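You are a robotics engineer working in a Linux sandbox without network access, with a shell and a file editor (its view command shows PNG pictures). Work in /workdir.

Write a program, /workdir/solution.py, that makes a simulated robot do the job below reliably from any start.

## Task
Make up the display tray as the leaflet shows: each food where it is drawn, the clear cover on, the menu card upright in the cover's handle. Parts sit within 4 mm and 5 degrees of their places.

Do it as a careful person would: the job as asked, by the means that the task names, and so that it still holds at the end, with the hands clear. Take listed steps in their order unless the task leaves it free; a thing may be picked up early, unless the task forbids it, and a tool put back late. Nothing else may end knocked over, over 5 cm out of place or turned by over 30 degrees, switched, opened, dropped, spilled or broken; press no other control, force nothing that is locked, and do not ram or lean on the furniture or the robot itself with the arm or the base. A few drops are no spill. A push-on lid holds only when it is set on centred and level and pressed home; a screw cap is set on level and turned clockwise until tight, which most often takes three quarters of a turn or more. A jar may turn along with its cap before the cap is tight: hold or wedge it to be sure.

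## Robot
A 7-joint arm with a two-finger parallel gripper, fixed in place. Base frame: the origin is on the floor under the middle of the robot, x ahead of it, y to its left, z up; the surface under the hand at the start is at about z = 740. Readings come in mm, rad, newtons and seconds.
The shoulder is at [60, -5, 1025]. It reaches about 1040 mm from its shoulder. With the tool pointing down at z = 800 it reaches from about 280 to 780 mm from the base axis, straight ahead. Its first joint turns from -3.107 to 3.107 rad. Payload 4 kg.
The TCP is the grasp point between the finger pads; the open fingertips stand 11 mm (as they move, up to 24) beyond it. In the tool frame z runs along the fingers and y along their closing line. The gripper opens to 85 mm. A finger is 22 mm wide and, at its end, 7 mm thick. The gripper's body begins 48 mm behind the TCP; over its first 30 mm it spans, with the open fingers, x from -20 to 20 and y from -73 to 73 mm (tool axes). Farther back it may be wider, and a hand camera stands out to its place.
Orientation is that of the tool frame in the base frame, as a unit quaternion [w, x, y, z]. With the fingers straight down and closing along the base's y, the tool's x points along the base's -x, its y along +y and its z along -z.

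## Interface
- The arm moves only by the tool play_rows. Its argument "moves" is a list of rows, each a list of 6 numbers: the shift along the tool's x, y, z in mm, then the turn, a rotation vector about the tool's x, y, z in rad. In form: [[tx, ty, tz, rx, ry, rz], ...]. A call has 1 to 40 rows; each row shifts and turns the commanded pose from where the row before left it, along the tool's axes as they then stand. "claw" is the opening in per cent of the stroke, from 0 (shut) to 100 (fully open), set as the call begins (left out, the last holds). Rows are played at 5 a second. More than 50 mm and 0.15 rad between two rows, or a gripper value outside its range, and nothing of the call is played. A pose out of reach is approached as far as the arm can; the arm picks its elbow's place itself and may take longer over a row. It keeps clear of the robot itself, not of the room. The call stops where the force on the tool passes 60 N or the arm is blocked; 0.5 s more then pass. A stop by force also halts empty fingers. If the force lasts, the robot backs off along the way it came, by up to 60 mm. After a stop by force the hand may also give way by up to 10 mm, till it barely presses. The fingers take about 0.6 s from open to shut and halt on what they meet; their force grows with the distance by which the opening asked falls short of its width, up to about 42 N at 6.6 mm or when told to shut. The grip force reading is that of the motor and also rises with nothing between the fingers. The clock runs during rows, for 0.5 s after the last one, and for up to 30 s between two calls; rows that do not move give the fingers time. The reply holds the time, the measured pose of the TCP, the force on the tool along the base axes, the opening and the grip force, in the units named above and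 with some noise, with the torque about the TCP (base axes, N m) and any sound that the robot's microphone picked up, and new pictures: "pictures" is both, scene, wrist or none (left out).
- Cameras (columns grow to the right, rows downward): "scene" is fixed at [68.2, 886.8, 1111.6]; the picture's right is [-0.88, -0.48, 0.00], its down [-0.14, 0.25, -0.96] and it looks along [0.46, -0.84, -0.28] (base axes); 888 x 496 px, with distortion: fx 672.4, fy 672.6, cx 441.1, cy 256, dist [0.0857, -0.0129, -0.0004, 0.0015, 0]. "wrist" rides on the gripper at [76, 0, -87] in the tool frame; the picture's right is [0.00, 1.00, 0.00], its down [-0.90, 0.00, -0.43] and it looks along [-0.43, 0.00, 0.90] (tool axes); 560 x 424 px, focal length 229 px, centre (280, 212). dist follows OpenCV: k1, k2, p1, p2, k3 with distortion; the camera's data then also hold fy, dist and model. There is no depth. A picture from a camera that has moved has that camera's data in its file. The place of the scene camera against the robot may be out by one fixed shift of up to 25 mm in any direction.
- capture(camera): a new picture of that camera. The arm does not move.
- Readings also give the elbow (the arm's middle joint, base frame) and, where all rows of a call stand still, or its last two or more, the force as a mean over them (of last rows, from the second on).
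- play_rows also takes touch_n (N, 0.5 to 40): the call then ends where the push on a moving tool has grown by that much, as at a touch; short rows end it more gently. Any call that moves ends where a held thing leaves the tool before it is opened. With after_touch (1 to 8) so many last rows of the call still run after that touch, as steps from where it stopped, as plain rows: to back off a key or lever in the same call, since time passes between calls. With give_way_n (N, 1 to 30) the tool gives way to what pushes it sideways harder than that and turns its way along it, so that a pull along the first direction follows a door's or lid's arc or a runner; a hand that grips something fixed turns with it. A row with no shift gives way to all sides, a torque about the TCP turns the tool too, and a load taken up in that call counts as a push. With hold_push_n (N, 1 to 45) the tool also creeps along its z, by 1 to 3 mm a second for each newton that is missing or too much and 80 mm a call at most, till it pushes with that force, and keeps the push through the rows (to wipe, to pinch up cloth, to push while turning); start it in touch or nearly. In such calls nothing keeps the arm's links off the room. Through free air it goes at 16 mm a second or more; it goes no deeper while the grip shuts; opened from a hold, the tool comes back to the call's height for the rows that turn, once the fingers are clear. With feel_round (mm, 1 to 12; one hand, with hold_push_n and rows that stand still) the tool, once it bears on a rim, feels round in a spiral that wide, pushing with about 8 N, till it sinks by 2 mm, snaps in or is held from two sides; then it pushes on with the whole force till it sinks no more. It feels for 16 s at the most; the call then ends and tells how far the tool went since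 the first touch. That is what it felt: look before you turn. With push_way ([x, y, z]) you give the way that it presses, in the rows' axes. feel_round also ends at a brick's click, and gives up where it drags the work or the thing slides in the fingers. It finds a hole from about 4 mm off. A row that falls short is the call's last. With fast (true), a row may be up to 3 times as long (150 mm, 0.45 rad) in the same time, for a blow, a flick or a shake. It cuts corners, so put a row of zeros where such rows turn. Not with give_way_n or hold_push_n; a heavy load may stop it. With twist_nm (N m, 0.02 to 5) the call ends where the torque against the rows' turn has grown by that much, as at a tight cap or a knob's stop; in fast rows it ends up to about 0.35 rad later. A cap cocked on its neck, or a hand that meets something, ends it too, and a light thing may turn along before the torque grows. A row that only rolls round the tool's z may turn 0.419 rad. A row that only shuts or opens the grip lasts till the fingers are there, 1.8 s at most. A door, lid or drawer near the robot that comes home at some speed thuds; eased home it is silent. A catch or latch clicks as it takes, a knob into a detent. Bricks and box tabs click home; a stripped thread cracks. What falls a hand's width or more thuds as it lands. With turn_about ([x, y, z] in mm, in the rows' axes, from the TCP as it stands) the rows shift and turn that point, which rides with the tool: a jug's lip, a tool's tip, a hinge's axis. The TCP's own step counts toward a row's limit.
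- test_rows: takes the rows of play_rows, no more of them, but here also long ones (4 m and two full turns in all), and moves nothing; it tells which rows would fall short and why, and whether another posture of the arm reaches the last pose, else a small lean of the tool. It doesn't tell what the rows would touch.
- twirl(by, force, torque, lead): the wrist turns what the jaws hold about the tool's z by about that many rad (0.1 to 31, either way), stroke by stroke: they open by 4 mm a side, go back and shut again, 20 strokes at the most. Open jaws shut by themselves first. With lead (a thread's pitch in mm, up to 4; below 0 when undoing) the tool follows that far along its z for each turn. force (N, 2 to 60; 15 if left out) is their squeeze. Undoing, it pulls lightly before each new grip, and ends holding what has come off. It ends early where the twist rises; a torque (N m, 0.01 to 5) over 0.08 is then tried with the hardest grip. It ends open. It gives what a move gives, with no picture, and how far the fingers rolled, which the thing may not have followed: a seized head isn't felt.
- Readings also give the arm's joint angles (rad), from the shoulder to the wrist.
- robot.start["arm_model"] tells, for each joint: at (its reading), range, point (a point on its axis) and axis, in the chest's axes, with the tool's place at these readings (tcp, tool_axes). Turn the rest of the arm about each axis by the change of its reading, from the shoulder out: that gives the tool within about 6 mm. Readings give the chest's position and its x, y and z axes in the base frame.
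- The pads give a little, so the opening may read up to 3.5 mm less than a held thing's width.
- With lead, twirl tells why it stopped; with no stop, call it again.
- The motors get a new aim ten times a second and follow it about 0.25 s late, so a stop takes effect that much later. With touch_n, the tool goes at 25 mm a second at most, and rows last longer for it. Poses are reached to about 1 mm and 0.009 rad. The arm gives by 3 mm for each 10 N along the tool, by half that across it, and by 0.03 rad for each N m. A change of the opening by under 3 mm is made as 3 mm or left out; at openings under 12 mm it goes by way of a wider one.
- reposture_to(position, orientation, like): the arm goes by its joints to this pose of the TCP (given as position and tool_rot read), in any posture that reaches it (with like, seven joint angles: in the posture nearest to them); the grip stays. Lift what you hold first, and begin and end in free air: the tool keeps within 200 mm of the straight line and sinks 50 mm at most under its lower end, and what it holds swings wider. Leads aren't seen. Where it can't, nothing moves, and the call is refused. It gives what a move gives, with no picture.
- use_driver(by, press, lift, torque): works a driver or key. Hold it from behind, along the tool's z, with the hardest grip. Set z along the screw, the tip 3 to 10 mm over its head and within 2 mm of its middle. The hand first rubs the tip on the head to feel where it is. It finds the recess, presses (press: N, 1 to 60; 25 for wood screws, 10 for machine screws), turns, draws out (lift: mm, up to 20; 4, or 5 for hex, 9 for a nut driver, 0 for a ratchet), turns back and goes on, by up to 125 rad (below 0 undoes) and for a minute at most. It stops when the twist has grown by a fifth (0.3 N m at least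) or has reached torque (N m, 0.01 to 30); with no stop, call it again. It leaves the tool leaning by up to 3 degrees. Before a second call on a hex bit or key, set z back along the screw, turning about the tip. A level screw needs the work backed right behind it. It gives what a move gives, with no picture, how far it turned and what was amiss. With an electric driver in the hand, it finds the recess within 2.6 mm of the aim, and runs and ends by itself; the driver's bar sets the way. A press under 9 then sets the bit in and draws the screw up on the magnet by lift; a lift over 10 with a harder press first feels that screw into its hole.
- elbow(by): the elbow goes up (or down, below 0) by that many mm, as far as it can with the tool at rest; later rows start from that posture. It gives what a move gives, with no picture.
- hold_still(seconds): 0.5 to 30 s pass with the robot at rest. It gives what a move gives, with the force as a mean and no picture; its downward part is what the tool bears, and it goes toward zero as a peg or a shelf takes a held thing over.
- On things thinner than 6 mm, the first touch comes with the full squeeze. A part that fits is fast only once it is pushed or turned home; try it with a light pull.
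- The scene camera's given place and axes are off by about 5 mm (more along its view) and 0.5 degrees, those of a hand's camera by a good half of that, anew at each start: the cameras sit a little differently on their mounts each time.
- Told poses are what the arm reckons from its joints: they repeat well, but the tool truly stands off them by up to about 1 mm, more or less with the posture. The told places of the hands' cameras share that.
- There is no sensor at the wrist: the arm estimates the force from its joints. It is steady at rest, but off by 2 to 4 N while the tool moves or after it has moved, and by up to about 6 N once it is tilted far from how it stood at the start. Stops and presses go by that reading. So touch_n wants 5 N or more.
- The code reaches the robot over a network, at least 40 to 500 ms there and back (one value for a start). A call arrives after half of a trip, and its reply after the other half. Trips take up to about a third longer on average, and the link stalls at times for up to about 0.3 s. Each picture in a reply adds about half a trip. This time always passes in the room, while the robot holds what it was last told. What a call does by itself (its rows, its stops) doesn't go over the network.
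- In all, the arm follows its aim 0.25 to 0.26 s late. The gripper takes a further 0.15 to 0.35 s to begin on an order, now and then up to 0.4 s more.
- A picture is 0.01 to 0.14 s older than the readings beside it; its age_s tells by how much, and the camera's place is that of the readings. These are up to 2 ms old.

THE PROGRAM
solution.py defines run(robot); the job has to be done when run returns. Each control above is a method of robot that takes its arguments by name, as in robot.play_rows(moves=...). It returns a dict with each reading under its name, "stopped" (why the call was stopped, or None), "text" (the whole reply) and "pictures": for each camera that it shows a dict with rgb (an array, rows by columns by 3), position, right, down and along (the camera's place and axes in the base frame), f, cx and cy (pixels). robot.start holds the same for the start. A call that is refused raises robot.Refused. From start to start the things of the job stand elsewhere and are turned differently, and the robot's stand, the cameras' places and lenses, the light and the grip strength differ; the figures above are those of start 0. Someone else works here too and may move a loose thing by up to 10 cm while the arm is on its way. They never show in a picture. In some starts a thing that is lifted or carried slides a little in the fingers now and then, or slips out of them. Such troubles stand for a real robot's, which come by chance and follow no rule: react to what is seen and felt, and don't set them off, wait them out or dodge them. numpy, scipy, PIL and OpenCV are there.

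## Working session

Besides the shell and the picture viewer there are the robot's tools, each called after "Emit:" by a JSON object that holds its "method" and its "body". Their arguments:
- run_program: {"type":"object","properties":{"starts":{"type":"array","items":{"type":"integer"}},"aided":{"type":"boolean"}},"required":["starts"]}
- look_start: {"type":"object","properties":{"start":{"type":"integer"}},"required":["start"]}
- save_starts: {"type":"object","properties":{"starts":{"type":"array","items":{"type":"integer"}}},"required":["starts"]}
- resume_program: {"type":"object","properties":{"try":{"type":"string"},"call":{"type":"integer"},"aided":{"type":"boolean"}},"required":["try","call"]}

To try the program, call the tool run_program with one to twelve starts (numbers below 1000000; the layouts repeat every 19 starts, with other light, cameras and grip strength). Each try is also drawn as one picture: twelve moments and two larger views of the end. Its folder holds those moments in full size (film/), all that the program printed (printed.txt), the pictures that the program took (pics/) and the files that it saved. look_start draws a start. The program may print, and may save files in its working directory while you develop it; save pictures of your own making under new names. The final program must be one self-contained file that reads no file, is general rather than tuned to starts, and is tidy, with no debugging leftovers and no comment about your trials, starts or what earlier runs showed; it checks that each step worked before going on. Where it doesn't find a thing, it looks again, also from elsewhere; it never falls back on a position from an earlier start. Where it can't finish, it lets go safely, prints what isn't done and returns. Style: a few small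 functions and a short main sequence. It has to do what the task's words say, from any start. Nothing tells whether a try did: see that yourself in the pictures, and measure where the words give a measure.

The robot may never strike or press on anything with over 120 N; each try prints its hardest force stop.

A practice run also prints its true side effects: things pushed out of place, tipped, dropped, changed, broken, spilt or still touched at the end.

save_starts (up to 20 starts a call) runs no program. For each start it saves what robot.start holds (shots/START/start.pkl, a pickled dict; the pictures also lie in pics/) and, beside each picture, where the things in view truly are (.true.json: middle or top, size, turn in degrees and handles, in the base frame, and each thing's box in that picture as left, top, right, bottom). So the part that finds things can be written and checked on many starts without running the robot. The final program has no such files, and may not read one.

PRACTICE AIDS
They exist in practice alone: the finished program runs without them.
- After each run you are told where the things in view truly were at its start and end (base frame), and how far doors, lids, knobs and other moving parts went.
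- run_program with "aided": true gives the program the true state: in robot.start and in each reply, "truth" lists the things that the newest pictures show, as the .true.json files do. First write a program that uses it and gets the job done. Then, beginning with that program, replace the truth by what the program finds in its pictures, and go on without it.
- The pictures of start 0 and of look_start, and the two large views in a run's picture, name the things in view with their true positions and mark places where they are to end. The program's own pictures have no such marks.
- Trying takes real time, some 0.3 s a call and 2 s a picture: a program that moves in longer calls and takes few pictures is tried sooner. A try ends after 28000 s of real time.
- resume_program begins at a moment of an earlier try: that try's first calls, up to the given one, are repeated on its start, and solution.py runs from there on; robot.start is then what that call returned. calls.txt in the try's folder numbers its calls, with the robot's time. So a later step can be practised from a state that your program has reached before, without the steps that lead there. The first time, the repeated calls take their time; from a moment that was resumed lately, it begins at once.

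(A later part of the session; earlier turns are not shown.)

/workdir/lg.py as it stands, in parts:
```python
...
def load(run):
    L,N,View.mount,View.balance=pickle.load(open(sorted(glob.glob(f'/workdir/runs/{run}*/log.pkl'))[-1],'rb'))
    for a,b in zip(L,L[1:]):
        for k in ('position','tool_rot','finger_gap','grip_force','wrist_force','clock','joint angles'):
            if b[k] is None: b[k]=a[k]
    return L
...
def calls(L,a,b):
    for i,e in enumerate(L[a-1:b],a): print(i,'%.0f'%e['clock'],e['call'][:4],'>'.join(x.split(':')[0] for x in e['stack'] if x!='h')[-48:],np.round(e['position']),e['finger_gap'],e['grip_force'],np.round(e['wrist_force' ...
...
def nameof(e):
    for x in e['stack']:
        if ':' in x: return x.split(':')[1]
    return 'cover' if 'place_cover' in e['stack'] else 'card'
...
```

```bash
cd /workdir && sed -n 420,800p prog.py
```

```text
    return doubt, (clouds(x[:, None])[0], Rotation.from_rotvec(x[3:]).apply([0, 0, 1]))


# ---------------------------------------------------------------- moving

def tool_axes(hand):
    return turn(hand[3], 180 + hand[4], hand[5])


def hand_with(place, axes):
    """The hand pose that has these tool axes."""
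    return np.r_[place, Rotation.from_matrix(axes * [1, -1, -1]).as_euler('ZXY', degrees=True) * [1, 1, -1]]


def wrist(hand):
    return hand[:3] - WRIST * tool_axes(hand)[:, 2]


def stretch(hand):
    return np.linalg.norm(wrist(hand) - SHOULDER)


def twist(hand):
    return wrap(hand[3] - azimuth(wrist(hand)))


def effort(hand):
    """How awkward a hand pose is for the arm."""
    out, twisted = stretch(raised(hand, 20)), abs(twist(hand))
    return ((hand[4] / 3) ** 2 + (hand[5] / 12) ** 2 + 3 * max(0, out - REACH) + max(0, 290 - out) / 10
            + twisted / 30 + max(0, twisted - 135) / 2)


def raised(hand, height):
    """The hand moved up in the plane of its pads."""
    return np.r_[hand[:3] + turn(*hand[3:5]) @ [0, 0, height], hand[3:]]


def hand_at(pose, tool_point):
    """The hand with a pose's angles that has this point of the tool frame at the pose's place."""
    return np.r_[pose[:3] - tool_axes(pose) @ tool_point, pose[3:]]


def leaned(pose, tool_point=(0, 0, 0)):
    """As hand_at, with the fingers leaning away from the robot as far as its reach asks."""
    away = np.radians(azimuth(pose) - pose[3])
    for lean in range(45):
        hand = hand_at(pose + lean * pose_of(roll=np.sin(away), pitch=np.cos(away)), tool_point)
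        if stretch(hand) <= REACH + 3:
            break
    return hand


def waypoints(start, end, step):
    """Hand poses along a straight line, turning the way that does not wind the wrist up."""
    start, end = (np.r_[hand[:3], azimuth(wrist(hand)) + twist(hand), hand[4:] @ turn(hand[3])[:2, :2]]
                  for hand in (start, end))
    count = max(np.linalg.norm((end - start)[:3]) / step, np.linalg.norm((end - start)[3:]) / 6.5)
    return [np.r_[at[:4], turn(at[3])[:2, :2] @ at[4:]] for at in np.linspace(start, end, int(count) + 2)]


def row(a, b):
    axes = tool_axes(a)
    return np.r_[(b - a)[:3] @ axes, Rotation.from_matrix(axes.T @ tool_axes(b)).as_rotvec()].tolist()


class Arm:
    """The robot's controls in terms of hand poses. hand is the pose that the next rows start from."""

    def __init__(self, robot):
        self.robot, self.asked, self.holding = robot, STROKE, False
        self.note(robot.start)

    def note(self, reply, aim=None):
        """Takes in a reply and tells whether the hand is at its aim."""
        w, x, y, z = reply['tool_rot']
        hand = hand_with(reply['position'], Rotation.from_quat([x, y, z, w]).as_matrix())
        self.gap, self.squeeze = reply['finger_gap'], reply['grip_force']
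        self.push, self.stopped = reply['wrist_force'][2], reply.get('stopped') or ''
        self.pinching = self.gap > 1 and (self.squeeze > .45 or self.gap > self.asked + 1.5)
        there = (aim is not None and not self.stopped and np.linalg.norm((hand - aim)[:3]) < 8
                 and np.abs(wrap(hand - aim)[3:]).max() < 3)
        self.hand = aim if there else hand
        return there

    def home(self):
        """Rises and takes up a posture with the elbow high and the wrist unwound."""
        self.go(leaned(self.hand + pose_of(z=max(0, 980 - self.hand[2]))))
        x, y, z, w = Rotation.from_matrix(tool_axes(HOME)).as_quat().tolist()
        self.note(self.robot.reposture_to(position=HOME[:3].tolist(), orientation=[w, x, y, z],
                                          like=[0, .3, 0, 1.4, 0, 1.3, 0]), HOME)

    def play(self, rows, aim, gap=None, **options):
        if gap is not None:
            self.asked, self.holding, options['claw'] = gap, False, 100 * gap / STROKE
        there = self.note(self.robot.play_rows(moves=rows, **options), aim)
        if self.holding and not self.pinching:
            self.note(self.robot.hold_still(seconds=1), self.hand)
            if not self.pinching:
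                raise Slipped
        return there

    def go(self, hand, step=45, **options):
        """Moves in a straight line, step mm a row, and tells whether the hand got there."""
        for _ in range(4):
            way = waypoints(self.hand, hand, step)
            part = way[:41]
            there = self.play(list(map(row, part, part[1:])), part[-1], **options)
            if there and len(part) == len(way):
                return True
            if not there and 'left the tool' not in self.stopped:
                break
        return False

    def travel(self, hand, gap=None):
        """Goes to a pose in free air, by way of home if the straight way fails."""
        if not self.go(leaned(hand), gap=gap):
            self.home()
            above = hand + pose_of(z=max(0, 950 - hand[2]))
            if not (self.go(leaned(above), gap=gap) and self.go(leaned(hand), 5, touch_n=15)):
                raise Unfinished('the arm does not get to where it is needed')

    def lower(self, hand, step, force):
        """Goes down till it is there or touches something; returns the height that is left."""
        self.go(hand, step, touch_n=force)
        return self.hand[2] - hand[2]

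    def feel_down(self, depth, force):
        """Sinks in small steps, reading the force at rest, and tells whether it came to press that hard."""
        pushes = []
        for _ in np.arange(0, depth, .7):
            aim = raised(self.hand, -.7)
            self.play([row(self.hand, aim), [0] * 6, [0] * 6], aim)
            pushes.append(self.push)
            if pushes[-1] - pushes[min(1, len(pushes) - 1)] > force:
                return True
        return False

    def grip(self, gap):
        self.play([[0] * 6] * 8, self.hand, gap)

    def look(self, hand=None):
        if hand is not None:
            self.travel(hand)
        return View(self.robot.capture(camera='wrist')['pictures']['wrist'], self.gap, self.holding)


def fingertips(gap):
    """How far the fingertips stand beyond the TCP."""
    return np.sqrt(57.5 ** 2 - (gap / 2 - 5.5) ** 2) - 33


def grip_pose(hold, yaw, roll, pitch):
    """The hand on a thing, in the thing's frame."""
    tips = max(hold.tips, 3 + 11 * abs(np.sin(np.radians(pitch))))
    depth = fingertips(hold.width) - (hold.z - tips) / np.cos(np.radians(pitch))
    return hand_at(pose_of(hold.x, 0, hold.z, hold.yaw + yaw, roll, pitch), (0, 0, depth))


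def easiest_grip(hold, period, pose, side, pitch, like=None):
    """The least effort and its grip among those that a thing's symmetry allows, rolled if reach asks for it."""
    options = []
    for yaw in side + np.arange(0, 359, period):
        outward = np.sign(wrap(azimuth(pose) - pose[3] - hold.yaw - yaw))
        for roll in range(0, 25, 2):
            grip = grip_pose(hold, yaw, outward * roll, pitch)
            hand = within(pose, grip)
            if stretch(raised(hand, 20)) <= REACH:
                break
        turning = 0 if like is None else abs(wrap(hand[3] - like[3])) / 20
        options.append((effort(hand) + turning, grip))
    return best(options)


def plan_grip(hold, period, source, target):
    """How to take a thing and how to let it go again, as hand poses in its frame."""
    plans = []
    for side, pitch in product((0, 180), range(-12, 25, 3)):
        first, take = easiest_grip(hold, period, source, side, pitch)
        second, give = easiest_grip(hold, period, target, side, pitch, within(source, take))
        plans.append((first + second, (take, give)))
    return best(plans)[1]


def salvage_grip(points, up, obstacles, doubt):
    """How to take a thing that lies anyhow, with that much chance in the choice."""
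    middle, options = middle_of(points), []
    righting = Rotation.align_vectors([0, 0, 1], up)[0]
    for yaw in range(0, 360, 10):
        hand = leaned(pose_of(*middle, yaw))
        own, near = ((these - middle) @ tool_axes(hand) for these in (points, obstacles))
        width, centre = np.ptp(own[:, 1]), middle_of(own)[1]
        aside = np.interp(np.abs(near[:, 1] - centre) - width / 2, (-6, -2, 12.5, 40), (45, 0, 0, 60))
        room = (near[:, 2] + aside + 6 * np.maximum(np.abs(near[:, 0]) - 13, 0)).min() - 2
        depth = min(own[:, 2].max(), 14)
        for share in np.linspace(1, 0, 11):
            laid = (righting ** share).as_matrix() @ tool_axes(hand)
            if laid[2, 2] < -.5 and laid[2, 0] > -.4:
                break
        cost = (3 * max(0, depth - room) + width + 20 * max(0, width - 78) + 15 * abs(laid[2, 1])
                + 20 * (1 - share) + effort(hand) / 3 + doubt * np.random.normal())
        options.append((cost, Grasp(hand_at(hand, (0, -centre, fingertips(width) - min(depth, room))), width, room, laid)))
    return best(options)[1]


# ---------------------------------------------------------------- finding

class Scene:
    """Finds things and keeps their last poses, with the views that showed them."""

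    def __init__(self, arm):
        self.arm, self.poses, self.views, self.colours, self.overview = arm, {}, {}, {}, []

    def survey(self, radius):
        self.arm.home()
        self.overview = [self.arm.look(within(pose_of(*SHOULDER, yaw), pose_of(radius, 0, 65, pitch=28)))
                         for yaw in range(-70, 71, 35)]
        View.balance = white_balance(self.overview)

    def look_over(self, name, pose, yaw=None, higher=0):
        """A view from straight above a thing, with the hand at that yaw or else at the easiest one."""
        sight = CAMERA + ((0, 0, 190) if name in FOODS else (0, 0, 235) if name == 'card' else (-85, 0, 295 + higher))
        yaws = azimuth(pose) + np.arange(-135, 136, 45) if yaw is None else [yaw]
        hands = [leaned(pose_of(*pose[:3], yaw), sight) for yaw in yaws]
        return self.arm.look(min(hands, key=effort))

    def other_foods(self, name):
        return [self.poses[other] for other in FOODS if other != name and other in self.poses]

    def is_free(self, name, pose):
        """Whether no other food is known to lie there."""
        return name not in FOODS or all(apart(pose, other) > 15 for other in self.other_foods(name))

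    def sightings(self, name, views):
        """The three likeliest places of a thing in some views."""
        look, places = LOOKS[kind(name)], []
        found = [sighting for view in views for sighting in search(look, view, look.floor)]
        for score, pose in sorted(found, key=lambda sighting: -sighting[0]):
            fresh = all(apart(pose, other) > 40 for other in places)
            if score > .6 and fresh and stretch(pose) < 950 and self.is_free(name, pose):
                places.append(pose)
        return places[:3]

    def guesses(self, name):
        """Where to look for a thing: at its last place, by the last survey, then by new ones."""
        if name in self.poses:
            yield self.poses[name]
        elif self.overview:
            yield from self.sightings(name, self.overview)
        for radius in (480, 390):
            self.survey(radius)
            yield from self.sightings(name, self.overview)

    def recognise(self, name, view, guess):
        """A thing's pose in a close view, or None."""
        look, found = LOOKS[kind(name)], []
        for (score, rough), flip in product(search(look, view, guess[2]), np.arange(0, look.period, 180)):
            pose, _ = fit(look.shape, rough + pose_of(yaw=flip), [view], look.slack)
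            pose, share = fit(look.shape, pose, [view], look.slack)
            likely = share > .3 and score + share > (1 if name == 'tray' else 1.35)
            if likely and self.is_free(name, pose) and right_way_round(name, pose, view):
                found.append((apart(pose, guess) / 200 - score - share, pose))
        return best(found)[1] if found else None

    def spot(self, name, guess, yaw=None):
        """Looks for a thing near a guess till it is seen from straight above; tells whether it is."""
        for _ in range(3):
            view = self.look_over(name, guess, yaw)
            pose = self.recognise(name, view, guess)
            if pose is None:
                break
            if apart(pose, guess) < 20:
                look, last = LOOKS[kind(name)], self.poses.get(name, pose)
                pose[3] = last[3] + wrap(pose[3] - last[3], look.period)
                self.poses[name], self.views[name] = pose, view
                self.colours.setdefault(kind(name), palette(view, view.project(placed(points_of(look.shape), pose))))
                return True
            guess = pose
        return False

    def sees(self, name):
        return any(self.spot(name, guess) for guess in self.guesses(name))

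    def find(self, name):
        if not self.sees(name):
            raise Unfinished(f'the {name} is not to be seen')
        return self.poses[name]

    def confirm(self, name, views, least):
        """Refines a thing's pose in these views, if they show it where it was."""
        look = LOOKS[kind(name)]
        pose, share = fit(look.shape, self.poses[name], views, look.slack)
        still = share > least and apart(pose, self.poses[name]) < 4
        if still:
            self.poses[name] = pose
        return still

    def in_tray(self, name):
        return name in FOODS and np.all(np.abs(relative(self.poses['tray'], self.poses[name])[:2]) < (150, 110))

    def on_tray(self, name):
        """A thing's pose in the tray's frame, both from the thing's last view where that shows them."""
        if self.in_tray(name) and not self.confirm('tray', [self.views[name]], .5):
            self.find('tray')
        return relative(self.poses['tray'], self.poses[name])

    def calibrate(self):
        """Finds the tray and, from four views of it, how the camera really sits on the hand."""
        shape = LOOKS['tray'].shape
        for guess in self.guesses('tray'):
            views = [self.look_over('tray', guess, azimuth(guess) + yaw, higher)
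                     for yaw, higher in ((-135, 0), (-45, -45), (45, 20), (135, -25))]
            View.mount = np.zeros(6)
            pose, share = fit(shape, guess, views, (20, 20, 0, 5, 0, 0, 4, 4, 4, .4, .4, .4), (14, 10, 6, 4, 2.5, 2, 2))
            if share > .3:
                ways = [pose, pose + pose_of(yaw=180)]
                self.poses['tray'] = max(ways, key=lambda way: sum(agreement(WELLS, way, view, 2) for view in views))
                return
            View.mount = np.zeros(6)
        raise Unfinished('the tray is not to be seen')

    def find_card_on_cover(self):
        """The card's pose in the cover's frame, from its heading as seen from either side, or None."""
        cover = self.find('cover')
        yaw = azimuth(cover) + wrap(cover[3] - azimuth(cover), 180)
        views = [self.arm.look(leaned(pose_of(*cover[:3], yaw), CAMERA + (-10, side, 235))) for side in (-90, 90)]
        self.confirm('cover', views, .3)
        cover, found = self.poses['cover'], []
        for z, roll in product((0, 6, 12), (-5, 0, 5)):
            card, _ = fit(CARD_HEADINGS, within(cover, CARD_IN_COVER + pose_of(z=z, roll=roll)), views, (5, 1, 5, 3, 3, 0))
            found.append((-min(agreement(CARD_HEADINGS, card, view, 2) for view in views), card))
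        doubt, card = best(found)
        return relative(cover, card) if doubt < -.6 else None

    def find_flat_card(self):
        """Tells whether the card lies on the cover, on its handle or on the table."""
        self.poses.setdefault('flat card', pose_of(*self.poses['card'][:2], TABLE))
        on_cover = [within(self.poses['cover'], pose_of(z=z)) for z in (40, 72)]
        return any(self.spot('flat card', guess) for guess in on_cover) or self.sees('flat card')

    def find_tumbled(self, name):
        """The corners and the upward axis of a food that may lie any way up."""
        shape, taken = LOOKS[kind(name)].shape, [other[:3] + [0, 0, 12] for other in self.other_foods(name)]
        for guess in self.guesses(name) if kind(name) in self.colours else []:
            for _ in range(3):
                target = pose_of(*guess[:2], TABLE + 25, azimuth(guess))
                views = [self.arm.look(leaned(target, CAMERA + sight)) for sight in ((0, -110, 200), (0, 110, 200), (-70, 0, 200))]
                fields = [colour_field(view, self.colours[kind(name)]) for view in views]
                doubt, (corners, up) = best(fit_tumbled(shape, near, views, fields, taken)
                                            for near in [guess] + self.sightings(name, views) if apart(near, guess) < 200)
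                if doubt > -1.55:
                    break
                if apart(middle_of(corners), guess) < 40:
                    return corners, up * np.sign(up[2])
                guess = middle_of(corners)
        raise Unfinished(f'the {name} is not to be seen')

    def obstacles(self, name):
        """Points on the other things that have been found."""
        shapes = {other: LOOKS[kind(other)].shape + (WELLS if other == 'tray' else []) for other in self.poses}
        return np.concatenate([placed(points_of(shape), self.poses[other]) for other, shape in shapes.items()
                               if other != name and 'card' not in other])

    def free_place(self):
        """The middle of a wide stretch of bare table in easy reach."""
        self.survey(390)
        grid = np.dstack([SHOULDER[:2] + 5 * (np.indices((340, 340)).T - 170), np.full((340, 340), TABLE)])
        bare = [view.shows(pixels) & (np.linalg.norm(hue(view.sample(pixels)) - GREEN, axis=2) < .12)
                for view in self.overview for pixels in [view.project(grid)]]
        room = 5 * cv2.distanceTransform(np.uint8(np.any(bare, 0)), cv2.DIST_L2, 5)
        remote = np.maximum(np.abs(np.linalg.norm(grid[..., :2] - SHOULDER[:2], axis=2) - 470) - 110, 0)
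        return grid.reshape(-1, 3)[(room - remote / 2).argmax()]


# ---------------------------------------------------------------- the steps

def misfit(name, seen, place):
    """How far a thing is off its place, as a share of the 4 mm and 5 degrees allowed."""
    off = seen - place
    return max(np.linalg.norm(off[:3]) / 4, abs(wrap(off[3], LOOKS[kind(name)].period)) / 5)
```

```bash
cd /workdir && sed -n 800,1200p prog.py; cat spy.py; cat ex5.py; cat lg.py
```

```text
def pick_up(arm, scene, name, take):
    """Closes the hand on a thing, unless it has moved or something is in the way."""
    hold, cramped = HOLDS[kind(name)], scene.in_tray(name)
    opening = hold.width + hold.play + (3.5 if cramped else 11.5)
    arm.travel(raised(within(scene.poses[name], take), 60), opening)
    if not cramped and not scene.confirm(name, [arm.look()], .22):
        return False
    hand = within(scene.poses[name], take)
    arm.travel(raised(hand, 45))
    if arm.lower(hand, 5, 10) < 4:
        if opening > hold.width + 7:
            arm.grip(hold.width + 3.5)
        arm.grip(hold.squeeze)
        arm.holding = arm.pinching and arm.gap < hold.width + 5
        if arm.holding:
            return True
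        arm.grip(opening)
    arm.travel(raised(arm.hand, 60))
    return False


def pinch(arm, hand, width):
    """Feels for the ground on both sides of a thing, then closes step by step till it is lightly held."""
    opening = min(width + 9, STROKE)
    arm.travel(raised(hand, 75), opening)
    if arm.lower(raised(hand, 9), 5, 7) < 2:
        arm.feel_down(9, 3)
    arm.go(raised(arm.hand, fingertips(width) - fingertips(opening)))
    for gap in np.arange(opening - 4, max(width - 25, 5), -3.2):
        arm.grip(gap)
        if arm.squeeze > 4.5:
            arm.holding = True
            return True
    arm.travel(raised(arm.hand, 75))
    return False


@contextmanager
def watching(arm, scene, name):
    """Ends what is being done where the held thing slips, and notes where to look for it."""
    try:
        yield
    except Slipped:
        scene.poses[name] = pose_of(*arm.hand[:2], *scene.poses[name][2:4])
        arm.grip(min(arm.asked + 8, STROKE))
        arm.travel(arm.hand + pose_of(z=60))


def set_down(arm, hold, hand, insist=False):
    """Lowers the held thing and lets it go, unless something stops it well above its place."""
    press = 4 if hold.squeeze == 0 else -.5
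    if arm.hand[2] < hand[2] + 17 or arm.lower(raised(hand, 17), 5, 8) < 2:
        arm.lower(raised(hand, -press), 2, 7)
    if arm.hand[2] > hand[2] + 11 and not insist:
        arm.travel(raised(arm.hand, 55))
        return False
    arm.grip(hold.width + hold.play)
    arm.go(raised(arm.hand, 30), 10)
    arm.travel(raised(arm.hand, 30))
    return True


def carry(arm, scene, hold, base, hand):
    """Takes the held thing low over to the base, checks that this is still there, and sets it down.

    hand is the pose for letting go, in the base's frame. Where the thing meets a rim, it is tried a little aside.
    """
    arm.go(raised(arm.hand, 25), 8)
    arm.travel(raised(arm.hand, 50))
    for aside in ((0, 0), (0, 1.5), (0, -1.5), (2.5, 0), (-2.5, 0)):
        arm.travel(raised(within(scene.poses[base], hand), 70))
        view = arm.look()
        there = scene.confirm(base, [view], .35) if base == 'cover' else agreement(LOOKS[base].shape, scene.poses[base], view, 5) > .55
        if not (there or scene.spot(base, scene.poses[base], arm.hand[3])):
            break
        aim = within(scene.poses[base], hand + pose_of(*aside))
        arm.travel(raised(aim, 55))
        if set_down(arm, hold, aim):
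            return True
    return False


def deliver(arm, scene, name, base, place, give):
    """Brings the held thing to a place on the base and tells whether it was let go there. If not, it is put back."""
    hold, origin = HOLDS[kind(name)], arm.hand
    with watching(arm, scene, name):
        if carry(arm, scene, hold, base, within(place, give)):
            scene.poses[name] = within(scene.poses[base], FOODS.get(name, place))
            return True
        arm.travel(raised(origin, 75))
        set_down(arm, hold, origin, insist=True)
    scene.find(base)
    return False


def move(arm, scene, name, base, place):
    """Picks a thing up, delivers it and tells whether that worked."""
    take, give = plan_grip(HOLDS[kind(name)], LOOKS[kind(name)].period, scene.poses[name], within(scene.poses[base], place))
    return pick_up(arm, scene, name, take) and deliver(arm, scene, name, base, place, give)


def drag(arm, source, target, depth, force):
    """Lays the fingertips lightly on a point of a thing's top and draws it along; tells whether they met it."""
    touches = [hand_at(pose_of(0, 0, 0, yaw, 0, pitch), (-6 if pitch else 0, 0, 24.5))
               for yaw, pitch in product(range(0, 360, 90), range(0, 25, 3))]
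    touch = min(touches, key=lambda touch: effort(within(source, touch)))
    arm.travel(raised(within(source, touch), 60), 8)
    met = arm.lower(raised(within(source, touch), 5), 5, 6) < 2 and arm.feel_down(depth, force)
    if met:
        arm.go(np.r_[within(target, touch)[:2], arm.hand[2], within(target, touch)[3:]], 2)
    arm.go(raised(arm.hand, 60), 15)
    return met


def lay_out(arm, scene, name, corners, grasp):
    """Takes a thing as it lies, and lays it on the bare table as flat as the hand can turn it."""
    spare, (take, width, _, laid) = scene.free_place(), grasp
    if not pinch(arm, take, width):
        return False
    hand_corners = list(product((-20, 20), (-73, 73), [-48])) + list(product((-11, 11), (-7 - width / 2, 7 + width / 2), [fingertips(width)]))
    lowest = (np.vstack([(corners - arm.hand[:3]) @ tool_axes(arm.hand), hand_corners]) @ laid[2]).min()
    gives = [hand_with(spare - [0, 0, lowest - 1], turn(yaw) @ laid) for yaw in range(0, 360, 15)]
    give = min(gives, key=lambda hand: effort(hand) + abs(stretch(hand) - 420) / 30)
    with watching(arm, scene, name):
        arm.go(raised(arm.hand, 50), 8)
        arm.travel(arm.hand + pose_of(z=60))
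        arm.travel(give + pose_of(z=130))
        arm.travel(give + pose_of(z=60))
        arm.lower(give, 4, 7)
        arm.grip(min(width + 20, STROKE))
        arm.go(hand_at(arm.hand + pose_of(z=10), (0, 0, 50)), 10)
        arm.travel(arm.hand + pose_of(z=80))
        scene.poses[name] = pose_of(*spare)
        return True
    return False


def salvage(arm, scene, name):
    """Finds a food that may have tumbled, and sees to it that it lies flat where it can be taken as usual."""
    half = middle_of(points_of(LOOKS[kind(name)].shape))[2]
    for attempt in range(TRIES):
        corners, up = scene.find_tumbled(name)
        x, y, z = middle_of(corners)
        pose = scene.poses[name] = pose_of(x, y, np.clip(z - half, TABLE, TABLE + 4))
        astray = scene.in_tray(name) and apart(relative(scene.poses['tray'], pose), FOODS[name]) > 22
        if up[2] > .9 and z - half < TABLE + 9 and not astray and scene.spot(name, pose):
            return
        grasp = salvage_grip(corners, up, scene.obstacles(name), 2 * attempt)
        if scene.in_tray(name) and grasp.room < (-5 if attempt % 2 else 2):
            well = min((placed(middle_of(rings[0]), scene.poses['tray']) for rings, _ in WELLS), key=lambda well: apart(well, pose))
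            top = pose_of(x, y, corners[:, 2].max())
            drag(arm, top, top + pose_of(*(well - top[:3])[:2] * min(1, 25 / apart(well, top))), 22, 2.6)
        else:
            lay_out(arm, scene, name, corners, grasp)
    raise Unfinished(f'the {name} does not come to lie flat')


def slide(arm, scene, name, place, force):
    """Slides a thing the last bit of the way to its place on the tray."""
    look, source, target = LOOKS[kind(name)], scene.poses[name] * [1, 1, 1, 1, 0, 0], within(scene.poses['tray'], place)
    target[3] = source[3] + wrap(target[3] - source[3], look.period)
    top = pose_of(*max((rings[-1].mean(0) for rings, _ in look.shape), key=lambda point: point[2]))
    if drag(arm, within(source, top), within(target, top), 11, force):
        scene.poses[name] = target


def place_food(arm, scene, name, leeway):
    """Brings a food to its place and corrects it till it is well within what is allowed."""
    place, sound = FOODS[name], True
    for attempt in range(TRIES):
        if not (sound and scene.sees(name)):
            salvage(arm, scene, name)
        seen, sound = scene.on_tray(name), True
        if name == 'corn' and attempt > 2:
            seen[3] = place[3]       # it is round: only its kernels tell its turn
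        off = misfit(name, seen, place)
        if off < min(leeway + .06 * attempt, .95):
            return
        if off < 6:
            slide(arm, scene, name, place, 2.6)
        else:
            sound = move(arm, scene, name, 'tray', place + LANDINGS.get(name, 0))
    raise Unfinished(f'the {name} does not come to its place')


def place_cover(arm, scene):
    """Sets the cover on the tray, again and again till it is all the way down, and centres it."""
    scene.find('tray')
    for attempt in range(TRIES):
        seen = relative(scene.poses['tray'], scene.find('cover'))
        off, level = misfit('cover', seen, COVER_ON_TRAY), np.abs(seen[4:]).max() < 1.3
        if level and off < .35 + .08 * attempt:
            return
        if level and off < 1.5:
            slide(arm, scene, 'cover', COVER_ON_TRAY, 4)
        else:
            move(arm, scene, 'cover', 'tray', COVER_ON_TRAY)
    raise Unfinished('the cover does not sit on the tray')


def raise_card(arm, scene):
    """Lays the fallen card out in the open, takes it there with a slanted hand and turns it up into its slot."""
    hold, corners = HOLDS['flat card'], placed(corners_of(LOOKS['flat card'].shape), scene.poses['flat card'])
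    grasp = salvage_grip(corners, [0, 0, 1], scene.obstacles('flat card'), 3)
    if lay_out(arm, scene, 'flat card', corners, grasp) and scene.sees('flat card'):
        corner = (11, 0, fingertips(hold.width))
        take = hand_at(pose_of(0, 10.5, 0, hold.yaw, 0, -35), corner)
        gives = [hand_at(pose_of(0, side, 42, 90 * side, 0, 55), corner) for side in (1, -1)]
        give = min(gives, key=lambda give: stretch(within(scene.poses['cover'], give)))
        if pinch(arm, within(scene.poses['flat card'], take), hold.width):
            deliver(arm, scene, 'flat card', 'cover', CARD_IN_COVER, give)


def straighten_card(arm, scene):
    """Pinches the card upright and into the middle of its slot till it stays so; tells whether it is there."""
    hold = HOLDS['card']
    for attempt in range(TRIES):
        seen = scene.find_card_on_cover()
        if seen is None:
            return False
        x, _, z, _, lean, _ = seen - CARD_IN_COVER
        if np.hypot(x, z) < 1.7 + .2 * attempt and abs(lean) < 3 + .2 * attempt:
            return True
        source, target = (within(scene.poses['cover'], CARD_IN_COVER + pose_of(along, -.13 * lean)) for along in (x, 0))
        grip = plan_grip(hold, 180, source, target)[0]
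        arm.travel(raised(within(source, grip), 45), hold.width + hold.play)
        if arm.lower(within(source, grip), 5, 10) < 4:
            arm.grip(hold.squeeze)
            arm.go(within(target, grip), 2)
            arm.grip(hold.width + hold.play)
        arm.travel(raised(arm.hand, 60))
    raise Unfinished('the card does not stand upright')


def place_card(arm, scene):
    """Takes the card by its faces from its stand to the slot in the cover's handle, or from where it has fallen."""
    for attempt in range(TRIES):
        if attempt and scene.find_flat_card():
            raise_card(arm, scene)
        else:
            scene.find('card')
            move(arm, scene, 'card', 'cover', CARD_IN_COVER)
        if straighten_card(arm, scene):
            return
    raise Unfinished('the card is not in the handle')


def run(robot):
    arm = Arm(robot)
    scene = Scene(arm)
    try:
        scene.calibrate()
        for name in FOODS:
            place_food(arm, scene, name, .45)
        for name in FOODS:
            place_food(arm, scene, name, .75)
        place_cover(arm, scene)
        place_card(arm, scene)
        print('The tray is made up.')
    except (Unfinished, robot.Refused) as trouble:
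        print(f'Not done: {trouble}.')
    arm.go(leaned(arm.hand + pose_of(z=max(0, 1000 - arm.hand[2]))))
# development wrapper: runs prog.py, logs every call, prints beliefs beside the truth (when aided)
import sys; sys.path.insert(0,'/workdir')
import pickle, numpy as np, prog
from prog import *
N={'display tray':'tray','rice block':'rice','vegetable fritter':'fritter','fried chicken piece':'chicken','tempeh finger':'tempeh','corn round':'corn','watermelon block':'melon','clear tray cover':'cover','menu card':'card','card stand':'stand','portion pan':'pan','leaflet':'leaflet'}
LOG=[]; NOTES=[]; TR=[]; SC=[]
def f(x,d=0): return '('+' '.join(('%.*f'%(d,t)).replace('-0.0','0').replace('-0 ','0 ') for t in x)+')'
def say(*a,show=True):
    t='%d '%len(LOG)+' '.join(map(str,a)); NOTES.append(t)
    if show: print(t)
def truth(n,near):
    T=[p for m,p in TR if m==kind(n).split()[-1]]
    return min(T,key=lambda p:apart(p,near)) if T else None
class Spy:
    def __init__(s,r): s.r=r; s.start=r.start; s.Refused=r.Refused
    def __getattr__(s,k):
        def call(**kw):
            assert len(LOG)<1300,'too many calls'
            r=getattr(s.r,k)(**kw); fr=sys._getframe(1); st=[]
            while fr and fr.f_code.co_name!='run': st.append(fr.f_code.co_name+(':'+fr.f_locals['name'] if isinstance(fr.f_locals.get('name'),str) else '')); fr=fr.f_back
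            e=dict(call=k,stack=st[::-1],kw={a:b for a,b in kw.items() if a!='moves'},**{a:r.get(a) for a in('clock','position','tool_rot','finger_gap','grip_force','wrist_force','stopped','joint angles')})
            e['poses']={k:v.copy() for k,v in SC[0].poses.items()} if SC else {}; e['from']=SC[0].arm.hand.copy() if SC else None
            if r.get('pictures'):
                e['pic']=r['pictures']['wrist']
                if r.get('truth'): TR[:]=e['truth']=[(N[t['name']],np.array([*t['centre'][:2],t['foot_top_z'][0],t['yaw']-(90 if t['name'] in('display tray','clear tray cover') else 0),t['tilt'],0.])) for t in r['truth']]
            LOG.append(e); odd=[a for a in r if 'reach' in a or 'sound' in a]
            if (r['stopped'] or odd) and 'pinch' not in st and not('changed by as much' in (r['stopped'] or '') and 'set_down' in st): say('!',st[-1],[x for x in st[2:5] if x!='h'],(r['stopped'] or '')[15:60],[(a[:12],str(r[a])[:40]) for a in odd],f(r['position']),r['finger_gap'])
            return r
        return call
def wrapfn(o,k,after):
    g=getattr(o,k)
    def h(*a,**kw):
        r=g(*a,**kw); after(r,*a,**kw); return r
    setattr(o,k,h)
def on_tray(r,sc,n):
    place=FOODS.get(n,COVER_ON_TRAY); per=LOOKS[kind(n)].period
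    if apart(r,place)>25: return
    e=r-place; e[3]=wrap(e[3],per); t,T=truth(n,sc.poses[n]),truth('tray',sc.poses['tray']); x=''
    if t is not None and T is not None:
        T=T*[1,1,1,1,0,0]; d=relative(T,t)-place; d[3]=wrap(d[3],per); x='true '+f(d[[0,1,3,4]],1)
    say(n,f(e[[0,1,3]] if n in FOODS else e,1),x,show=(misfit(n,r,place)>.7 or bool(x) and max(np.hypot(*(d-e)[:2]),abs(wrap(d[3]-e[3],per))/1.25)>2) and not(n=='inner tempeh' and e[1]<-6) or n=='cover' and VERBOSE)
def on_card(r,sc):
    t,T=truth('card',sc.poses['cover']),truth('cover',sc.poses['cover'])
    say('card',None if r is None else f((r-CARD_IN_COVER)[[0,1,2,4]],1),'true',None if t is None or T is None else f((relative(T*[1,1,1,1,0,0],t)-CARD_IN_COVER)[[0,1,2,4]],1))
def on_find(ok,sc,n,*a):
    if not ok: return
    r=sc.poses[n]; t=truth(n,r)
    if t is not None:
        e=relative(t*[1,1,1,1,0,0],r); e[3]=wrap(e[3],LOOKS[kind(n)].period if n!='tray' else 360); say('find',n,f(e[:4],1),'tilt %.0f'%t[4] if t[4]>2 else '',show='card' not in n and max(np.hypot(*e[:2])-1.5,abs(e[3]),t[4],abs(e[2]))>3)
VERBOSE=False
wrapfn(Scene,'__init__',lambda r,sc,arm:SC.append(sc))
wrapfn(Scene,'on_tray',on_tray); wrapfn(Scene,'find_card_on_cover',on_card); wrapfn(Scene,'spot',on_find)
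wrapfn(Scene,'survey',lambda r,sc,rad:say('survey',rad,show=len(LOG)>20 and 'free_place' not in LOG[-1]['stack']))
wrapfn(Scene,'recognise',lambda r,sc,n,v,g:r is None and say('no',n,'at',f(g[:2]),show=n!='flat card'))
wrapfn(Scene,'confirm',lambda r,sc,n,v,l:r or say('unconfirmed',n,show=n!='tray'))
wrapfn(Scene,'calibrate',lambda r,sc:(say('mount',f(View.mount,1),show=False),on_find(1,sc,'tray')))
wrapfn(prog,'move',lambda r,a,sc,n,*x:r or say('move failed',n,a.gap))
wrapfn(prog,'set_down',lambda r,a,h,hand,**k:r or say('blocked'))
wrapfn(prog,'plan_grip',lambda r,*a:say('plan',f(r[0][3:]),f(r[1][3:]),show=False))
def on_tumbled(r,sc,n):
    m=middle_of(r[0]); t=truth(n,m); say('tumbled',n,f(m),'tilt %.0f'%np.degrees(np.arccos(r[1][2])),'' if t is None else 'true '+f(np.r_[t[:2]-m[:2],t[4]]))
wrapfn(Scene,'find_tumbled',on_tumbled)
wrapfn(prog,'salvage_grip',lambda r,*a:say('grip',f(r[0][3:]),'w%.0f'%r[1],'laid',f(hand_with([0,0,0],r[3])[4:]),'room %.0f'%r[2]))
wrapfn(prog,'pinch',lambda r,a,h,w:say('pinch',r,'dz %.1f'%(a.hand[2]-h[2]),a.gap,a.squeeze))
wrapfn(Scene,'free_place',lambda r,sc:say('spare',f(r[:2]),show=False))
wrapfn(prog,'drag',lambda r,a,s,t,d,*x:d>11 and say('nudge',r,f((t-s)[:2])))
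wrapfn(Arm,'home',lambda r,a:'travel' in LOG[-1]['stack'] and say('home'))
def verdict(robot):
    sc=SC[0]; T=None
    seen={}
    for e in LOG[::-1]+[None]:
        if e is None: break
    R=robot.capture(camera='wrist').get('truth',[])+robot.capture(camera='scene').get('truth',[])
    A=[(N[t['name']],np.array([*t['centre'][:2],t['foot_top_z'][0],t['yaw']-(90 if t['name'] in('display tray','clear tray cover') else 0),t['tilt'],0.])) for t in R]
    T=[p for m,p in A if m=='tray'][0]*[1,1,0,1,0,0]+[0,0,740,0,0,0]; out=[]; worst=0
    for n,place in dict(FOODS,cover=COVER_ON_TRAY,card=COVER_ON_TRAY+CARD_IN_COVER).items():
        c=[relative(T,p)-place for m,p in A if m==kind(n)]
        if not c: out.append(n+' ?'); continue
        d=min(c,key=lambda d:np.hypot(*d[:2])); a=abs(wrap(d[3],LOOKS[kind(n)].period)); r=np.linalg.norm(d[:3])
        out.append('%s %.1f/%.0f%s'%(n[:3],r,a,'/t%.0f'%d[4] if d[4]>1 else '')); worst=max(worst,r/4,a/5,d[4]/5)
    say('END %.2f:'%worst,', '.join(out))
def run(robot,main=prog.run):
    try: main(Spy(robot))
    finally:
        try: verdict(robot)
        except Exception as x: print('no verdict',repr(x))
        pickle.dump((LOG,NOTES,View.mount,View.balance),open('log.pkl','wb')); open('notes.txt','w').write('\n'.join(NOTES))
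# spy plus emulated slips in transit
import sys; sys.path.insert(0,'/workdir')
import spy, prog
from prog import *
WHO=dict(foods=.35,card=1,cover=0); done=set(); rng=None
go0=Arm.go
def go(arm,hand,step=45,**kw):
    global rng
    fr=sys._getframe(1); st={}
    while fr: st[fr.f_code.co_name]=fr.f_locals; fr=fr.f_back
    if arm.holding and 'carry' in st and 'deliver' in st and apart(hand,arm.hand)>100:
        n=st['deliver']['name']; rng=rng or np.random.default_rng(int(abs(hand[0])*1000))
        if n not in done:
            done.add(n)
            if rng.uniform()<WHO.get(n,WHO['foods'] if n in FOODS else 0):
                way=waypoints(arm.hand,hand,45); k=int(np.clip(len(way)-2-rng.integers(0,5 if n!='cover' else 8),1,len(way)-2))
                go0(arm,way[k]); go0(arm,way[k+1],gap=min(STROKE,arm.gap+20)); spy.say('DROP',n,spy.f(way[k][:2])); raise Slipped
    return go0(arm,hand,step,**kw)
Arm.go=go
run=spy.run
from dd2 import *
import glob
def load(run):
    L,N,View.mount,View.balance=pickle.load(open(sorted(glob.glob(f'/workdir/runs/{run}*/log.pkl'))[-1],'rb'))
    for a,b in zip(L,L[1:]):
        for k in ('position','tool_rot','finger_gap','grip_force','wrist_force','clock','joint angles'):
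            if b[k] is None: b[k]=a[k]
    return L
def W(e): return View(e['pic'],e['finger_gap'],e['grip_force']>1.5)
def tru(e,n,near=None):
    T=[p*[1,1,1,1,0,0] for m,p in e.get('truth',[]) if m==n]
    if not T: return None
    return T[0] if near is None else min(T,key=lambda p:apart(p,near))
def calls(L,a,b):
    for i,e in enumerate(L[a-1:b],a): print(i,'%.0f'%e['clock'],e['call'][:4],'>'.join(x.split(':')[0] for x in e['stack'] if x!='h')[-48:],np.round(e['position']),e['finger_gap'],e['grip_force'],np.round(e['wrist_force']),(e['stopped'] or '')[15:50])
def H(e):
    w,x,y,z=e['tool_rot']; a=(Rotation.from_quat([x,y,z,w])*Rotation.from_quat([1,0,0,0])).as_euler('ZXY',degrees=True)
    return np.r_[e['position'],a*[1,1,-1]]
def nameof(e):
    for x in e['stack']:
        if ':' in x: return x.split(':')[1]
    return 'cover' if 'place_cover' in e['stack'] else 'card'
def has(e,k): return any(x.split(':')[0]==k for x in e['stack'])
```

```bash
cd /workdir && ls runs | tail -8; ls runs/044_start65; cat runs/044_start65/notes.txt | cut -c1-140 | head -90
```

```text
043_start62
043_start63
043_start64
043_start65
044_start62
044_start63
044_start64
044_start65
calls.txt
film
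film.png
log.pkl
notes.txt
pics
printed.txt
solution.py
12 survey 480
20 mount (-1.1 -0.7 2.1 0 0.2 0.1)
20 find tray (1.2 0.2 0.0 -0.6) 
22 find fritter (0.4 0.4 0.0 0.1) 
22 plan (-5 0 0) (-5 -0 0)
32 DROP fritter (555 154)
36 find tray (1.0 0.1 0.0 -0.4) 
36 move failed fritter 73.6
48 tumbled fritter (534 89 755) tilt 9 true (-2 -0 180)
50 find fritter (1.5 0 1.0 6.9) tilt 180
50 fritter (-12.3 -6.8 -156.8) true (-10.7 -5.5 -164.0 180.0)
50 plan (-5 0 0) (-5 -0 0)
66 find fritter (0.6 -1.9 0.0 6.6) tilt 180
66 fritter (0.9 -0.6 -0.8) true (-0.3 -1.2 -7.0 180.0)
68 find rice (0.4 0 0.0 0.3) 
68 plan (180 0 3) (0 -0 3)
78 DROP rice (517 260)
82 find tray (1.2 0.4 0.0 -0.5) 
82 move failed rice 79.6
88 tumbled rice (502 216 768) tilt 35 true (-1 1 34)
88 grip (50 0 0) w55 laid (30 20) room 41
100 survey 390
100 spare (350 -210)
121 pinch True dz 2.0 49.7 4.8
135 tumbled rice (355 -207 759) tilt 3 true (-0 2 0)
137 find rice (0.6 -2.0 0.2 0.2) 
137 plan (360 -0 0) (360 -0 0)
155 find rice (0.4 -1.1 0.0 0.3) 
155 rice (-0.7 1.6 -0.4) true (0.0 1.3 -1.0 0.0)
157 find chicken (0.1 -0.3 0.0 0.4) 
157 plan (-2 0 0) (-2 -0 0)
167 DROP chicken (632 93)
171 find tray (1.4 -0.1 0.0 -0.3) 
171 move failed chicken 73.3
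177 tumbled chicken (645 70 771) tilt 39 true (-5 1 38)
177 grip (310 0 0) w45 laid (-20 33) room -12
202 nudge True (-5 -18)
208 tumbled chicken (638 63 770) tilt 35 true (-5 1 38)
208 grip (310 0 0) w44 laid (-24 27) room 2
220 survey 390
220 spare (335 -395)
241 pinch True dz 1.5 39.5 13.9
255 tumbled chicken (331 -403 755) tilt 4 true (-4 1 0)
257 find chicken (-1.9 0.2 0.2 0.1) 
257 plan (178 0 0) (178 0 0)
275 find chicken (-0.9 -0.6 0.0 0.8) 
275 chicken (1.7 0.2 -1.8) true (2.0 -0.9 -3.0 0.0)
277 find inner tempeh (0.8 0 0.0 0.7) 
277 plan (180 0 0) (0 0 0)
295 find inner tempeh (1.7 -0.4 0.0 -0.3) 
295 inner tempeh (-0.3 -12.5 0) true (-0.3 -11.8 0.0 0.0)
310 find inner tempeh (1.2 0.5 0.0 -0.7) 
310 inner tempeh (-1.2 -0.1 -0.5) true (-0.8 -0.1 0.0 0.0)
314 find outer tempeh (1.1 0.2 0.0 0.5) 
314 plan (360 0 0) (360 0 0)
332 find outer tempeh (1.5 -0.1 0.0 0.7) 
332 outer tempeh (1.0 -1.6 0.9) true (0.7 -1.0 0.0 0.0)
334 find melon (0.2 1.1 0.0 0.3) 
334 plan (90 0 0) (90 0 0)
352 find melon (-0.7 0.0 0.0 -0.6) 
352 melon (1.0 -1.0 -0.4) true (1.1 -1.1 0.0 0.0)
354 find corn (0 1.3 0.0 0.3) 
354 plan (26 0 0) (51 -0 0)
372 find corn (0.2 1.2 0.0 -0.1) 
372 corn (1.5 0.7 -5.5) true (0.9 0.7 -5.7 0.0)
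382 find corn (0 2.0 0.0 -0.3) 
382 corn (1.6 0.8 -4.6) true (0 0.3 -4.7 0.0)
392 find corn (-0.1 1.9 0.0 -0.1) 
392 corn (1.5 0.8 -4.4) true (0 0.3 -4.7 0.0)
394 find fritter (-1.1 -1.4 0.0 -151.6) tilt 180
394 fritter (0.8 -1.0 -158.4) true (0.1 -0.1 -7.0 180.0)
394 plan (-5 0 0) (-5 -0 0)
410 find fritter (0.1 1.2 0.0 80.6) tilt 180
410 fritter (-4.3 -0.9 -125.8) true (-4.0 -0.6 153.0 180.0)
410 plan (-5 0 0) (-5 -0 0)
426 no fritter at (549 85)
438 survey 480
440 no fritter at (588 29)
442 no fritter at (444 29)
444 no fritter at (649 37)
456 survey 390
458 no fritter at (598 29)
460 no fritter at (457 25)
462 no fritter at (654 40)
474 tumbled fritter (585 26 797) tilt 6 true (-2 -1 180)
474 grip (60 0 0) w51 laid (-5 4) room 10
486 survey 390
486 spare (310 465)
508 pinch True dz 1.7 42.1 5.6
511 ! place_food:fritter ['go', 'travel', 'lay_out:fritter'] 12: the held thing left the tool; the command [] (310 465 895) 41.1
```

View /workdir/start0/pics/000_scene.png

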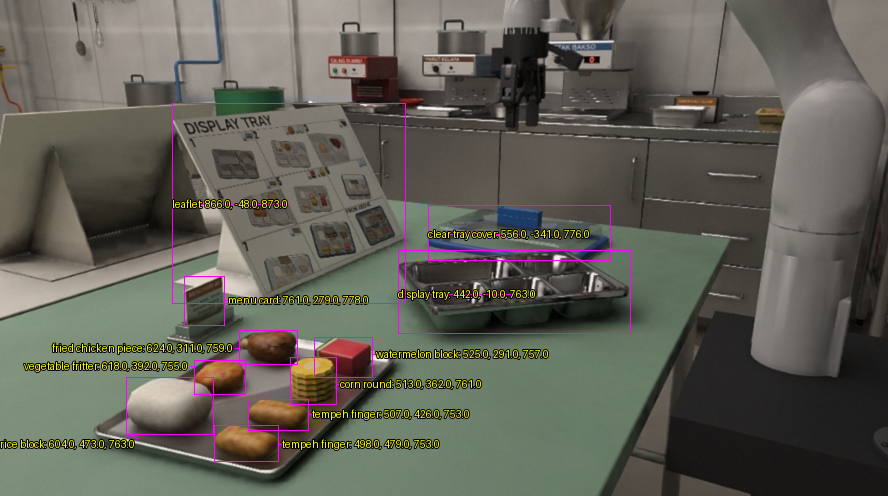

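```bash
cd /workdir && cat runs/044_start65/notes.txt | cut -c1-140 | tail -n +91 | head -40; cat > t30.py <<'E'
from lg import *
L=load('044_start65')
for i,e in enumerate(L,1):
    if nameof(e)=='fritter' and (e['grip_force']>3 or abs(e['wrist_force'][2])>5 or (e['stopped'] or '')):
        calls(L,i,i)
E
python3 t30.py | head -70; tail -5 runs/044_start65/calls.txt
```

```text
521 tumbled fritter (312 496 752) tilt 7 true (-1 -2 180)
523 find fritter (-2.6 -2.0 0.9 -120.6) tilt 180
523 plan (-5 -0 0) (-5 -0 0)
541 find fritter (-1.4 0.6 0.0 6.7) tilt 180
541 fritter (0.7 -2.2 131.5) true (0.1 -2.2 125.0 180.0)
541 plan (175 -0 0) (175 0 0)
556 find tray (0.9 0.5 0.0 0.3) 
556 move failed fritter 52.0
562 tumbled fritter (552 89 754) tilt 16 true (-0 1 180)
564 find fritter (-1.0 -3.4 0.2 -125.7) tilt 180
564 fritter (2.7 4.1 -127.8) true (0.1 5.5 -2.0 180.0)
564 plan (-5 0 0) (-5 -0 0)
580 find fritter (-1.6 1.2 0.0 7.1) tilt 180
580 fritter (1.9 -2.5 131.1) true (0.5 -3.1 124.0 180.0)
580 plan (175 -0 0) (175 0 0)
594 find tray (0.5 -0.4 0.0 0) 
594 move failed fritter 52.0
600 tumbled fritter (554 88 757) tilt 25 true (-0 1 180)
602 find fritter (-0.4 -2.9 1.0 -125.0) tilt 180
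602 fritter (2.7 4.4 -133.9) true (0.5 4.5 -9.0 180.0)
602 plan (-5 0 0) (-5 -0 0)
618 find fritter (-1.4 1.1 0.0 6.8) tilt 180
618 fritter (2.0 -3.6 131.2) true (1.8 -3.6 124.0 180.0)
618 plan (175 -0 0) (175 0 0)
628 find tray (1.1 0.1 0.0 -0.4) 
628 move failed fritter 52.5
629 END 98.24: fri 7.1/118/t180, ric 2.0/1, chi 1.0/3, inn 0.9/1, out 1.2/0, mel 1.3/1, cor 7.7/12, cov 367.4/13, car 392.9/87/t2
398 855 play place_food>move>pick_up>grip>play [546.  85. 767.] 45.5 3.6 [1. 0. 3.] 
414 891 play place_food>move>pick_up>grip>play [545.  85. 767.] 46.0 3.4 [ 1. -0.  4.] 
415 892 play place_food>move>deliver>carry>go>go>play [544.  85. 790.] 45.5 3.5 [ 1. -1. -2.] 
416 893 play place_food>move>deliver>carry>travel>go>go>play [544.  85. 840.] 45.5 3.2 [ 1. -1. -1.] 
417 898 play place_food>move>deliver>carry>travel>go>go>play [548.  84. 836.] 45.5 3.4 [ 0. -0. -1.] 
418 898 capt place_food>move>deliver>carry>look [548.  84. 836.] 45.5 3.4 [ 0. -0. -1.] 
419 899 play place_food>move>deliver>carry>travel>go>go>play [549.  85. 820.] 45.5 3.3 [-1. -1. -0.] 
421 905 play ood>move>deliver>carry>set_down>lower>go>go>play [549.  84. 767.] 45.5 3.2 [-0.  0.  6.] 
505 1098 play place_food>salvage>lay_out>pinch>grip>play [585.  26. 809.] 50.4 0.7 [ 1. -1. -1.] 6: the held thing left the tool; th
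506 1100 play place_food>salvage>lay_out>pinch>grip>play [585.  26. 810.] 47.3 1.3 [ 1. -1.  0.] 6: the held thing left the tool; th
507 1102 play place_food>salvage>lay_out>pinch>grip>play [585.  26. 810.] 43.7 4.0 [ 1. -2.  2.] 
508 1105 play place_food>salvage>lay_out>pinch>grip>play [585.  26. 810.] 42.1 5.6 [ 1. -2.  3.] 
509 1108 play place_food>salvage>lay_out>go>go>play [586.  26. 858.] 41.6 4.7 [ 3. -1. -1.] 
510 1109 play place_food>salvage>lay_out>travel>go>go>play [586.  26. 920.] 41.6 4.5 [ 1. -2. -1.] 
511 1112 play place_food>salvage>lay_out>travel>go>go>play [310. 465. 895.] 41.1 1.7 [ 1. -1.  1.] 12: the held thing left the tool; t
529 1154 play place_food>move>pick_up>grip>play [311. 497. 768.] 44.5 3.6 [ 2. -1.  4.] 
532 1160 play place_food>move>deliver>carry>travel>go>go>play [549.  87. 839.] 44.5 3.3 [ 1. -1. -0.] 
533 1160 capt place_food>move>deliver>carry>look [549.  87. 839.] 44.5 3.3 [ 1. -1. -0.] 
535 1165 play ood>move>deliver>carry>set_down>lower>go>go>play [549.  85. 785.] 44.5 3.2 [ 1. -2.  1.] 
536 1167 play ood>move>deliver>carry>set_down>lower>go>go>play [549.  85. 771.] 44.5 3.2 [ 0. -2.  4.] 
627 1373.1 s play_rows
628 1373.3 s capture
629 1376.2 s play_rows
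630 1376.4 s capture
631 1376.8 s capture
```

```bash
cd /workdir && cat > t30.py <<'E'
from lg import *
L=load('044_start65')
calls(L,410,427)
calls(L,540,557)
E
python3 t30.py | cut -c1-150
```

```text
410 877 capt place_food>sees><genexpr>>spot>look_over>look [470.  73. 842.] 52.8 0.3 [ 2. -1. -1.] 
411 884 play place_food>move>pick_up>travel>go>go>play [545.  85. 825.] 55.9 0.1 [-0. -1.  0.] 
412 885 play place_food>move>pick_up>travel>go>go>play [544.  85. 810.] 55.9 0.1 [ 1. -0. -0.] 
413 888 play place_food>move>pick_up>lower>go>go>play [544.  85. 765.] 55.9 0.1 [1. 0. 2.] 
414 891 play place_food>move>pick_up>grip>play [545.  85. 767.] 46.0 3.4 [ 1. -0.  4.] 
415 892 play place_food>move>deliver>carry>go>go>play [544.  85. 790.] 45.5 3.5 [ 1. -1. -2.] 
416 893 play place_food>move>deliver>carry>travel>go>go>play [544.  85. 840.] 45.5 3.2 [ 1. -1. -1.] 
417 898 play place_food>move>deliver>carry>travel>go>go>play [548.  84. 836.] 45.5 3.4 [ 0. -0. -1.] 
418 898 capt place_food>move>deliver>carry>look [548.  84. 836.] 45.5 3.4 [ 0. -0. -1.] 
419 899 play place_food>move>deliver>carry>travel>go>go>play [549.  85. 820.] 45.5 3.3 [-1. -1. -0.] 
420 902 play ood>move>deliver>carry>set_down>lower>go>go>play [548.  84. 782.] 45.5 2.9 [ 1. -0.  1.] 
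421 905 play ood>move>deliver>carry>set_down>lower>go>go>play [549.  84. 767.] 45.5 3.2 [-0.  0.  6.] 
422 908 play place_food>move>deliver>carry>set_down>grip>play [548.  85. 767.] 52.8 0.0 [-1. -0.  1.] 
423 910 play lace_food>move>deliver>carry>set_down>go>go>play [548.  84. 796.] 53.3 0.0 [ 2. -0. -2.] 
424 911 play od>move>deliver>carry>set_down>travel>go>go>play [549.  84. 827.] 53.3 0.5 [ 2. -0. -0.] 
425 914 play ><genexpr>>spot>look_over>look>travel>go>go>play [474.  71. 843.] 53.3 0.2 [ 1. -0. -1.] 
426 914 capt place_food>sees><genexpr>>spot>look_over>look [474.  71. 843.] 53.3 0.2 [ 1. -0. -1.] 
427 919 play od>sees><genexpr>>guesses>survey>home>go>go>play [473.  72. 977.] 53.3 0.1 [ 0. -2. -2.] 
540 1175 play ><genexpr>>spot>look_over>look>travel>go>go>play [474.  72. 846.] 52.8 0.1 [ 2. -1. -1.] 
541 1175 capt place_food>sees><genexpr>>spot>look_over>look [474.  72. 846.] 52.8 0.1 [ 2. -1. -1.] 
542 1180 play place_food>move>pick_up>travel>go>go>play [551.  83. 828.] 55.9 0.0 [-0. -1.  0.] 
543 1181 play place_food>move>pick_up>travel>go>go>play [550.  83. 813.] 55.9 0.0 [ 1. -1.  1.] 
544 1184 play place_food>move>pick_up>lower>go>go>play [550.  82. 768.] 55.9 0.0 [ 1. -1.  2.] 
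545 1186 play place_food>move>pick_up>grip>play [550.  82. 769.] 44.5 1.1 [ 1. -0.  2.] 
546 1188 play place_food>move>deliver>carry>go>go>play [551.  83. 793.] 44.5 0.7 [ 1. -1. -1.] 
547 1189 play place_food>move>deliver>carry>travel>go>go>play [551.  82. 844.] 44.5 0.8 [ 2. -0. -1.] 
548 1194 play place_food>move>deliver>carry>travel>go>go>play [551.  85. 839.] 44.5 0.4 [ 1. -0. -1.] 
549 1196 hold place_food>move>deliver>carry>travel>go>go>play [551.  85. 839.] 44.5 0.8 [ 1. -0. -1.] 
550 1196 capt place_food>move>deliver>carry>look [551.  85. 839.] 44.5 0.8 [ 1. -0. -1.] 
551 1197 play place_food>move>deliver>carry>travel>go>go>play [551.  85. 824.] 44.5 0.0 [ 2. -1.  0.] 
552 1199 hold place_food>move>deliver>carry>travel>go>go>play [551.  85. 824.] 44.5 0.3 [ 2. -1.  0.] 
553 1202 play ce_food>move>deliver>__exit__>watching>grip>play [551.  85. 824.] 52.0 0.0 [ 2. -1.  1.] 
554 1203 play move>deliver>__exit__>watching>travel>go>go>play [550.  85. 885.] 52.0 0.0 [ 2. -0. -0.] 
555 1207 play ><genexpr>>spot>look_over>look>travel>go>go>play [556.  41. 949.] 52.0 0.0 [2. 0. 0.] 
556 1207 capt >deliver>find>sees><genexpr>>spot>look_over>look [556.  41. 949.] 52.0 0.0 [2. 0. 0.] 
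557 1211 play food>salvage>find_tumbled>look>travel>go>go>play [495. -37. 879.] 52.0 0.1 [ 1. -1.  1.] 
```

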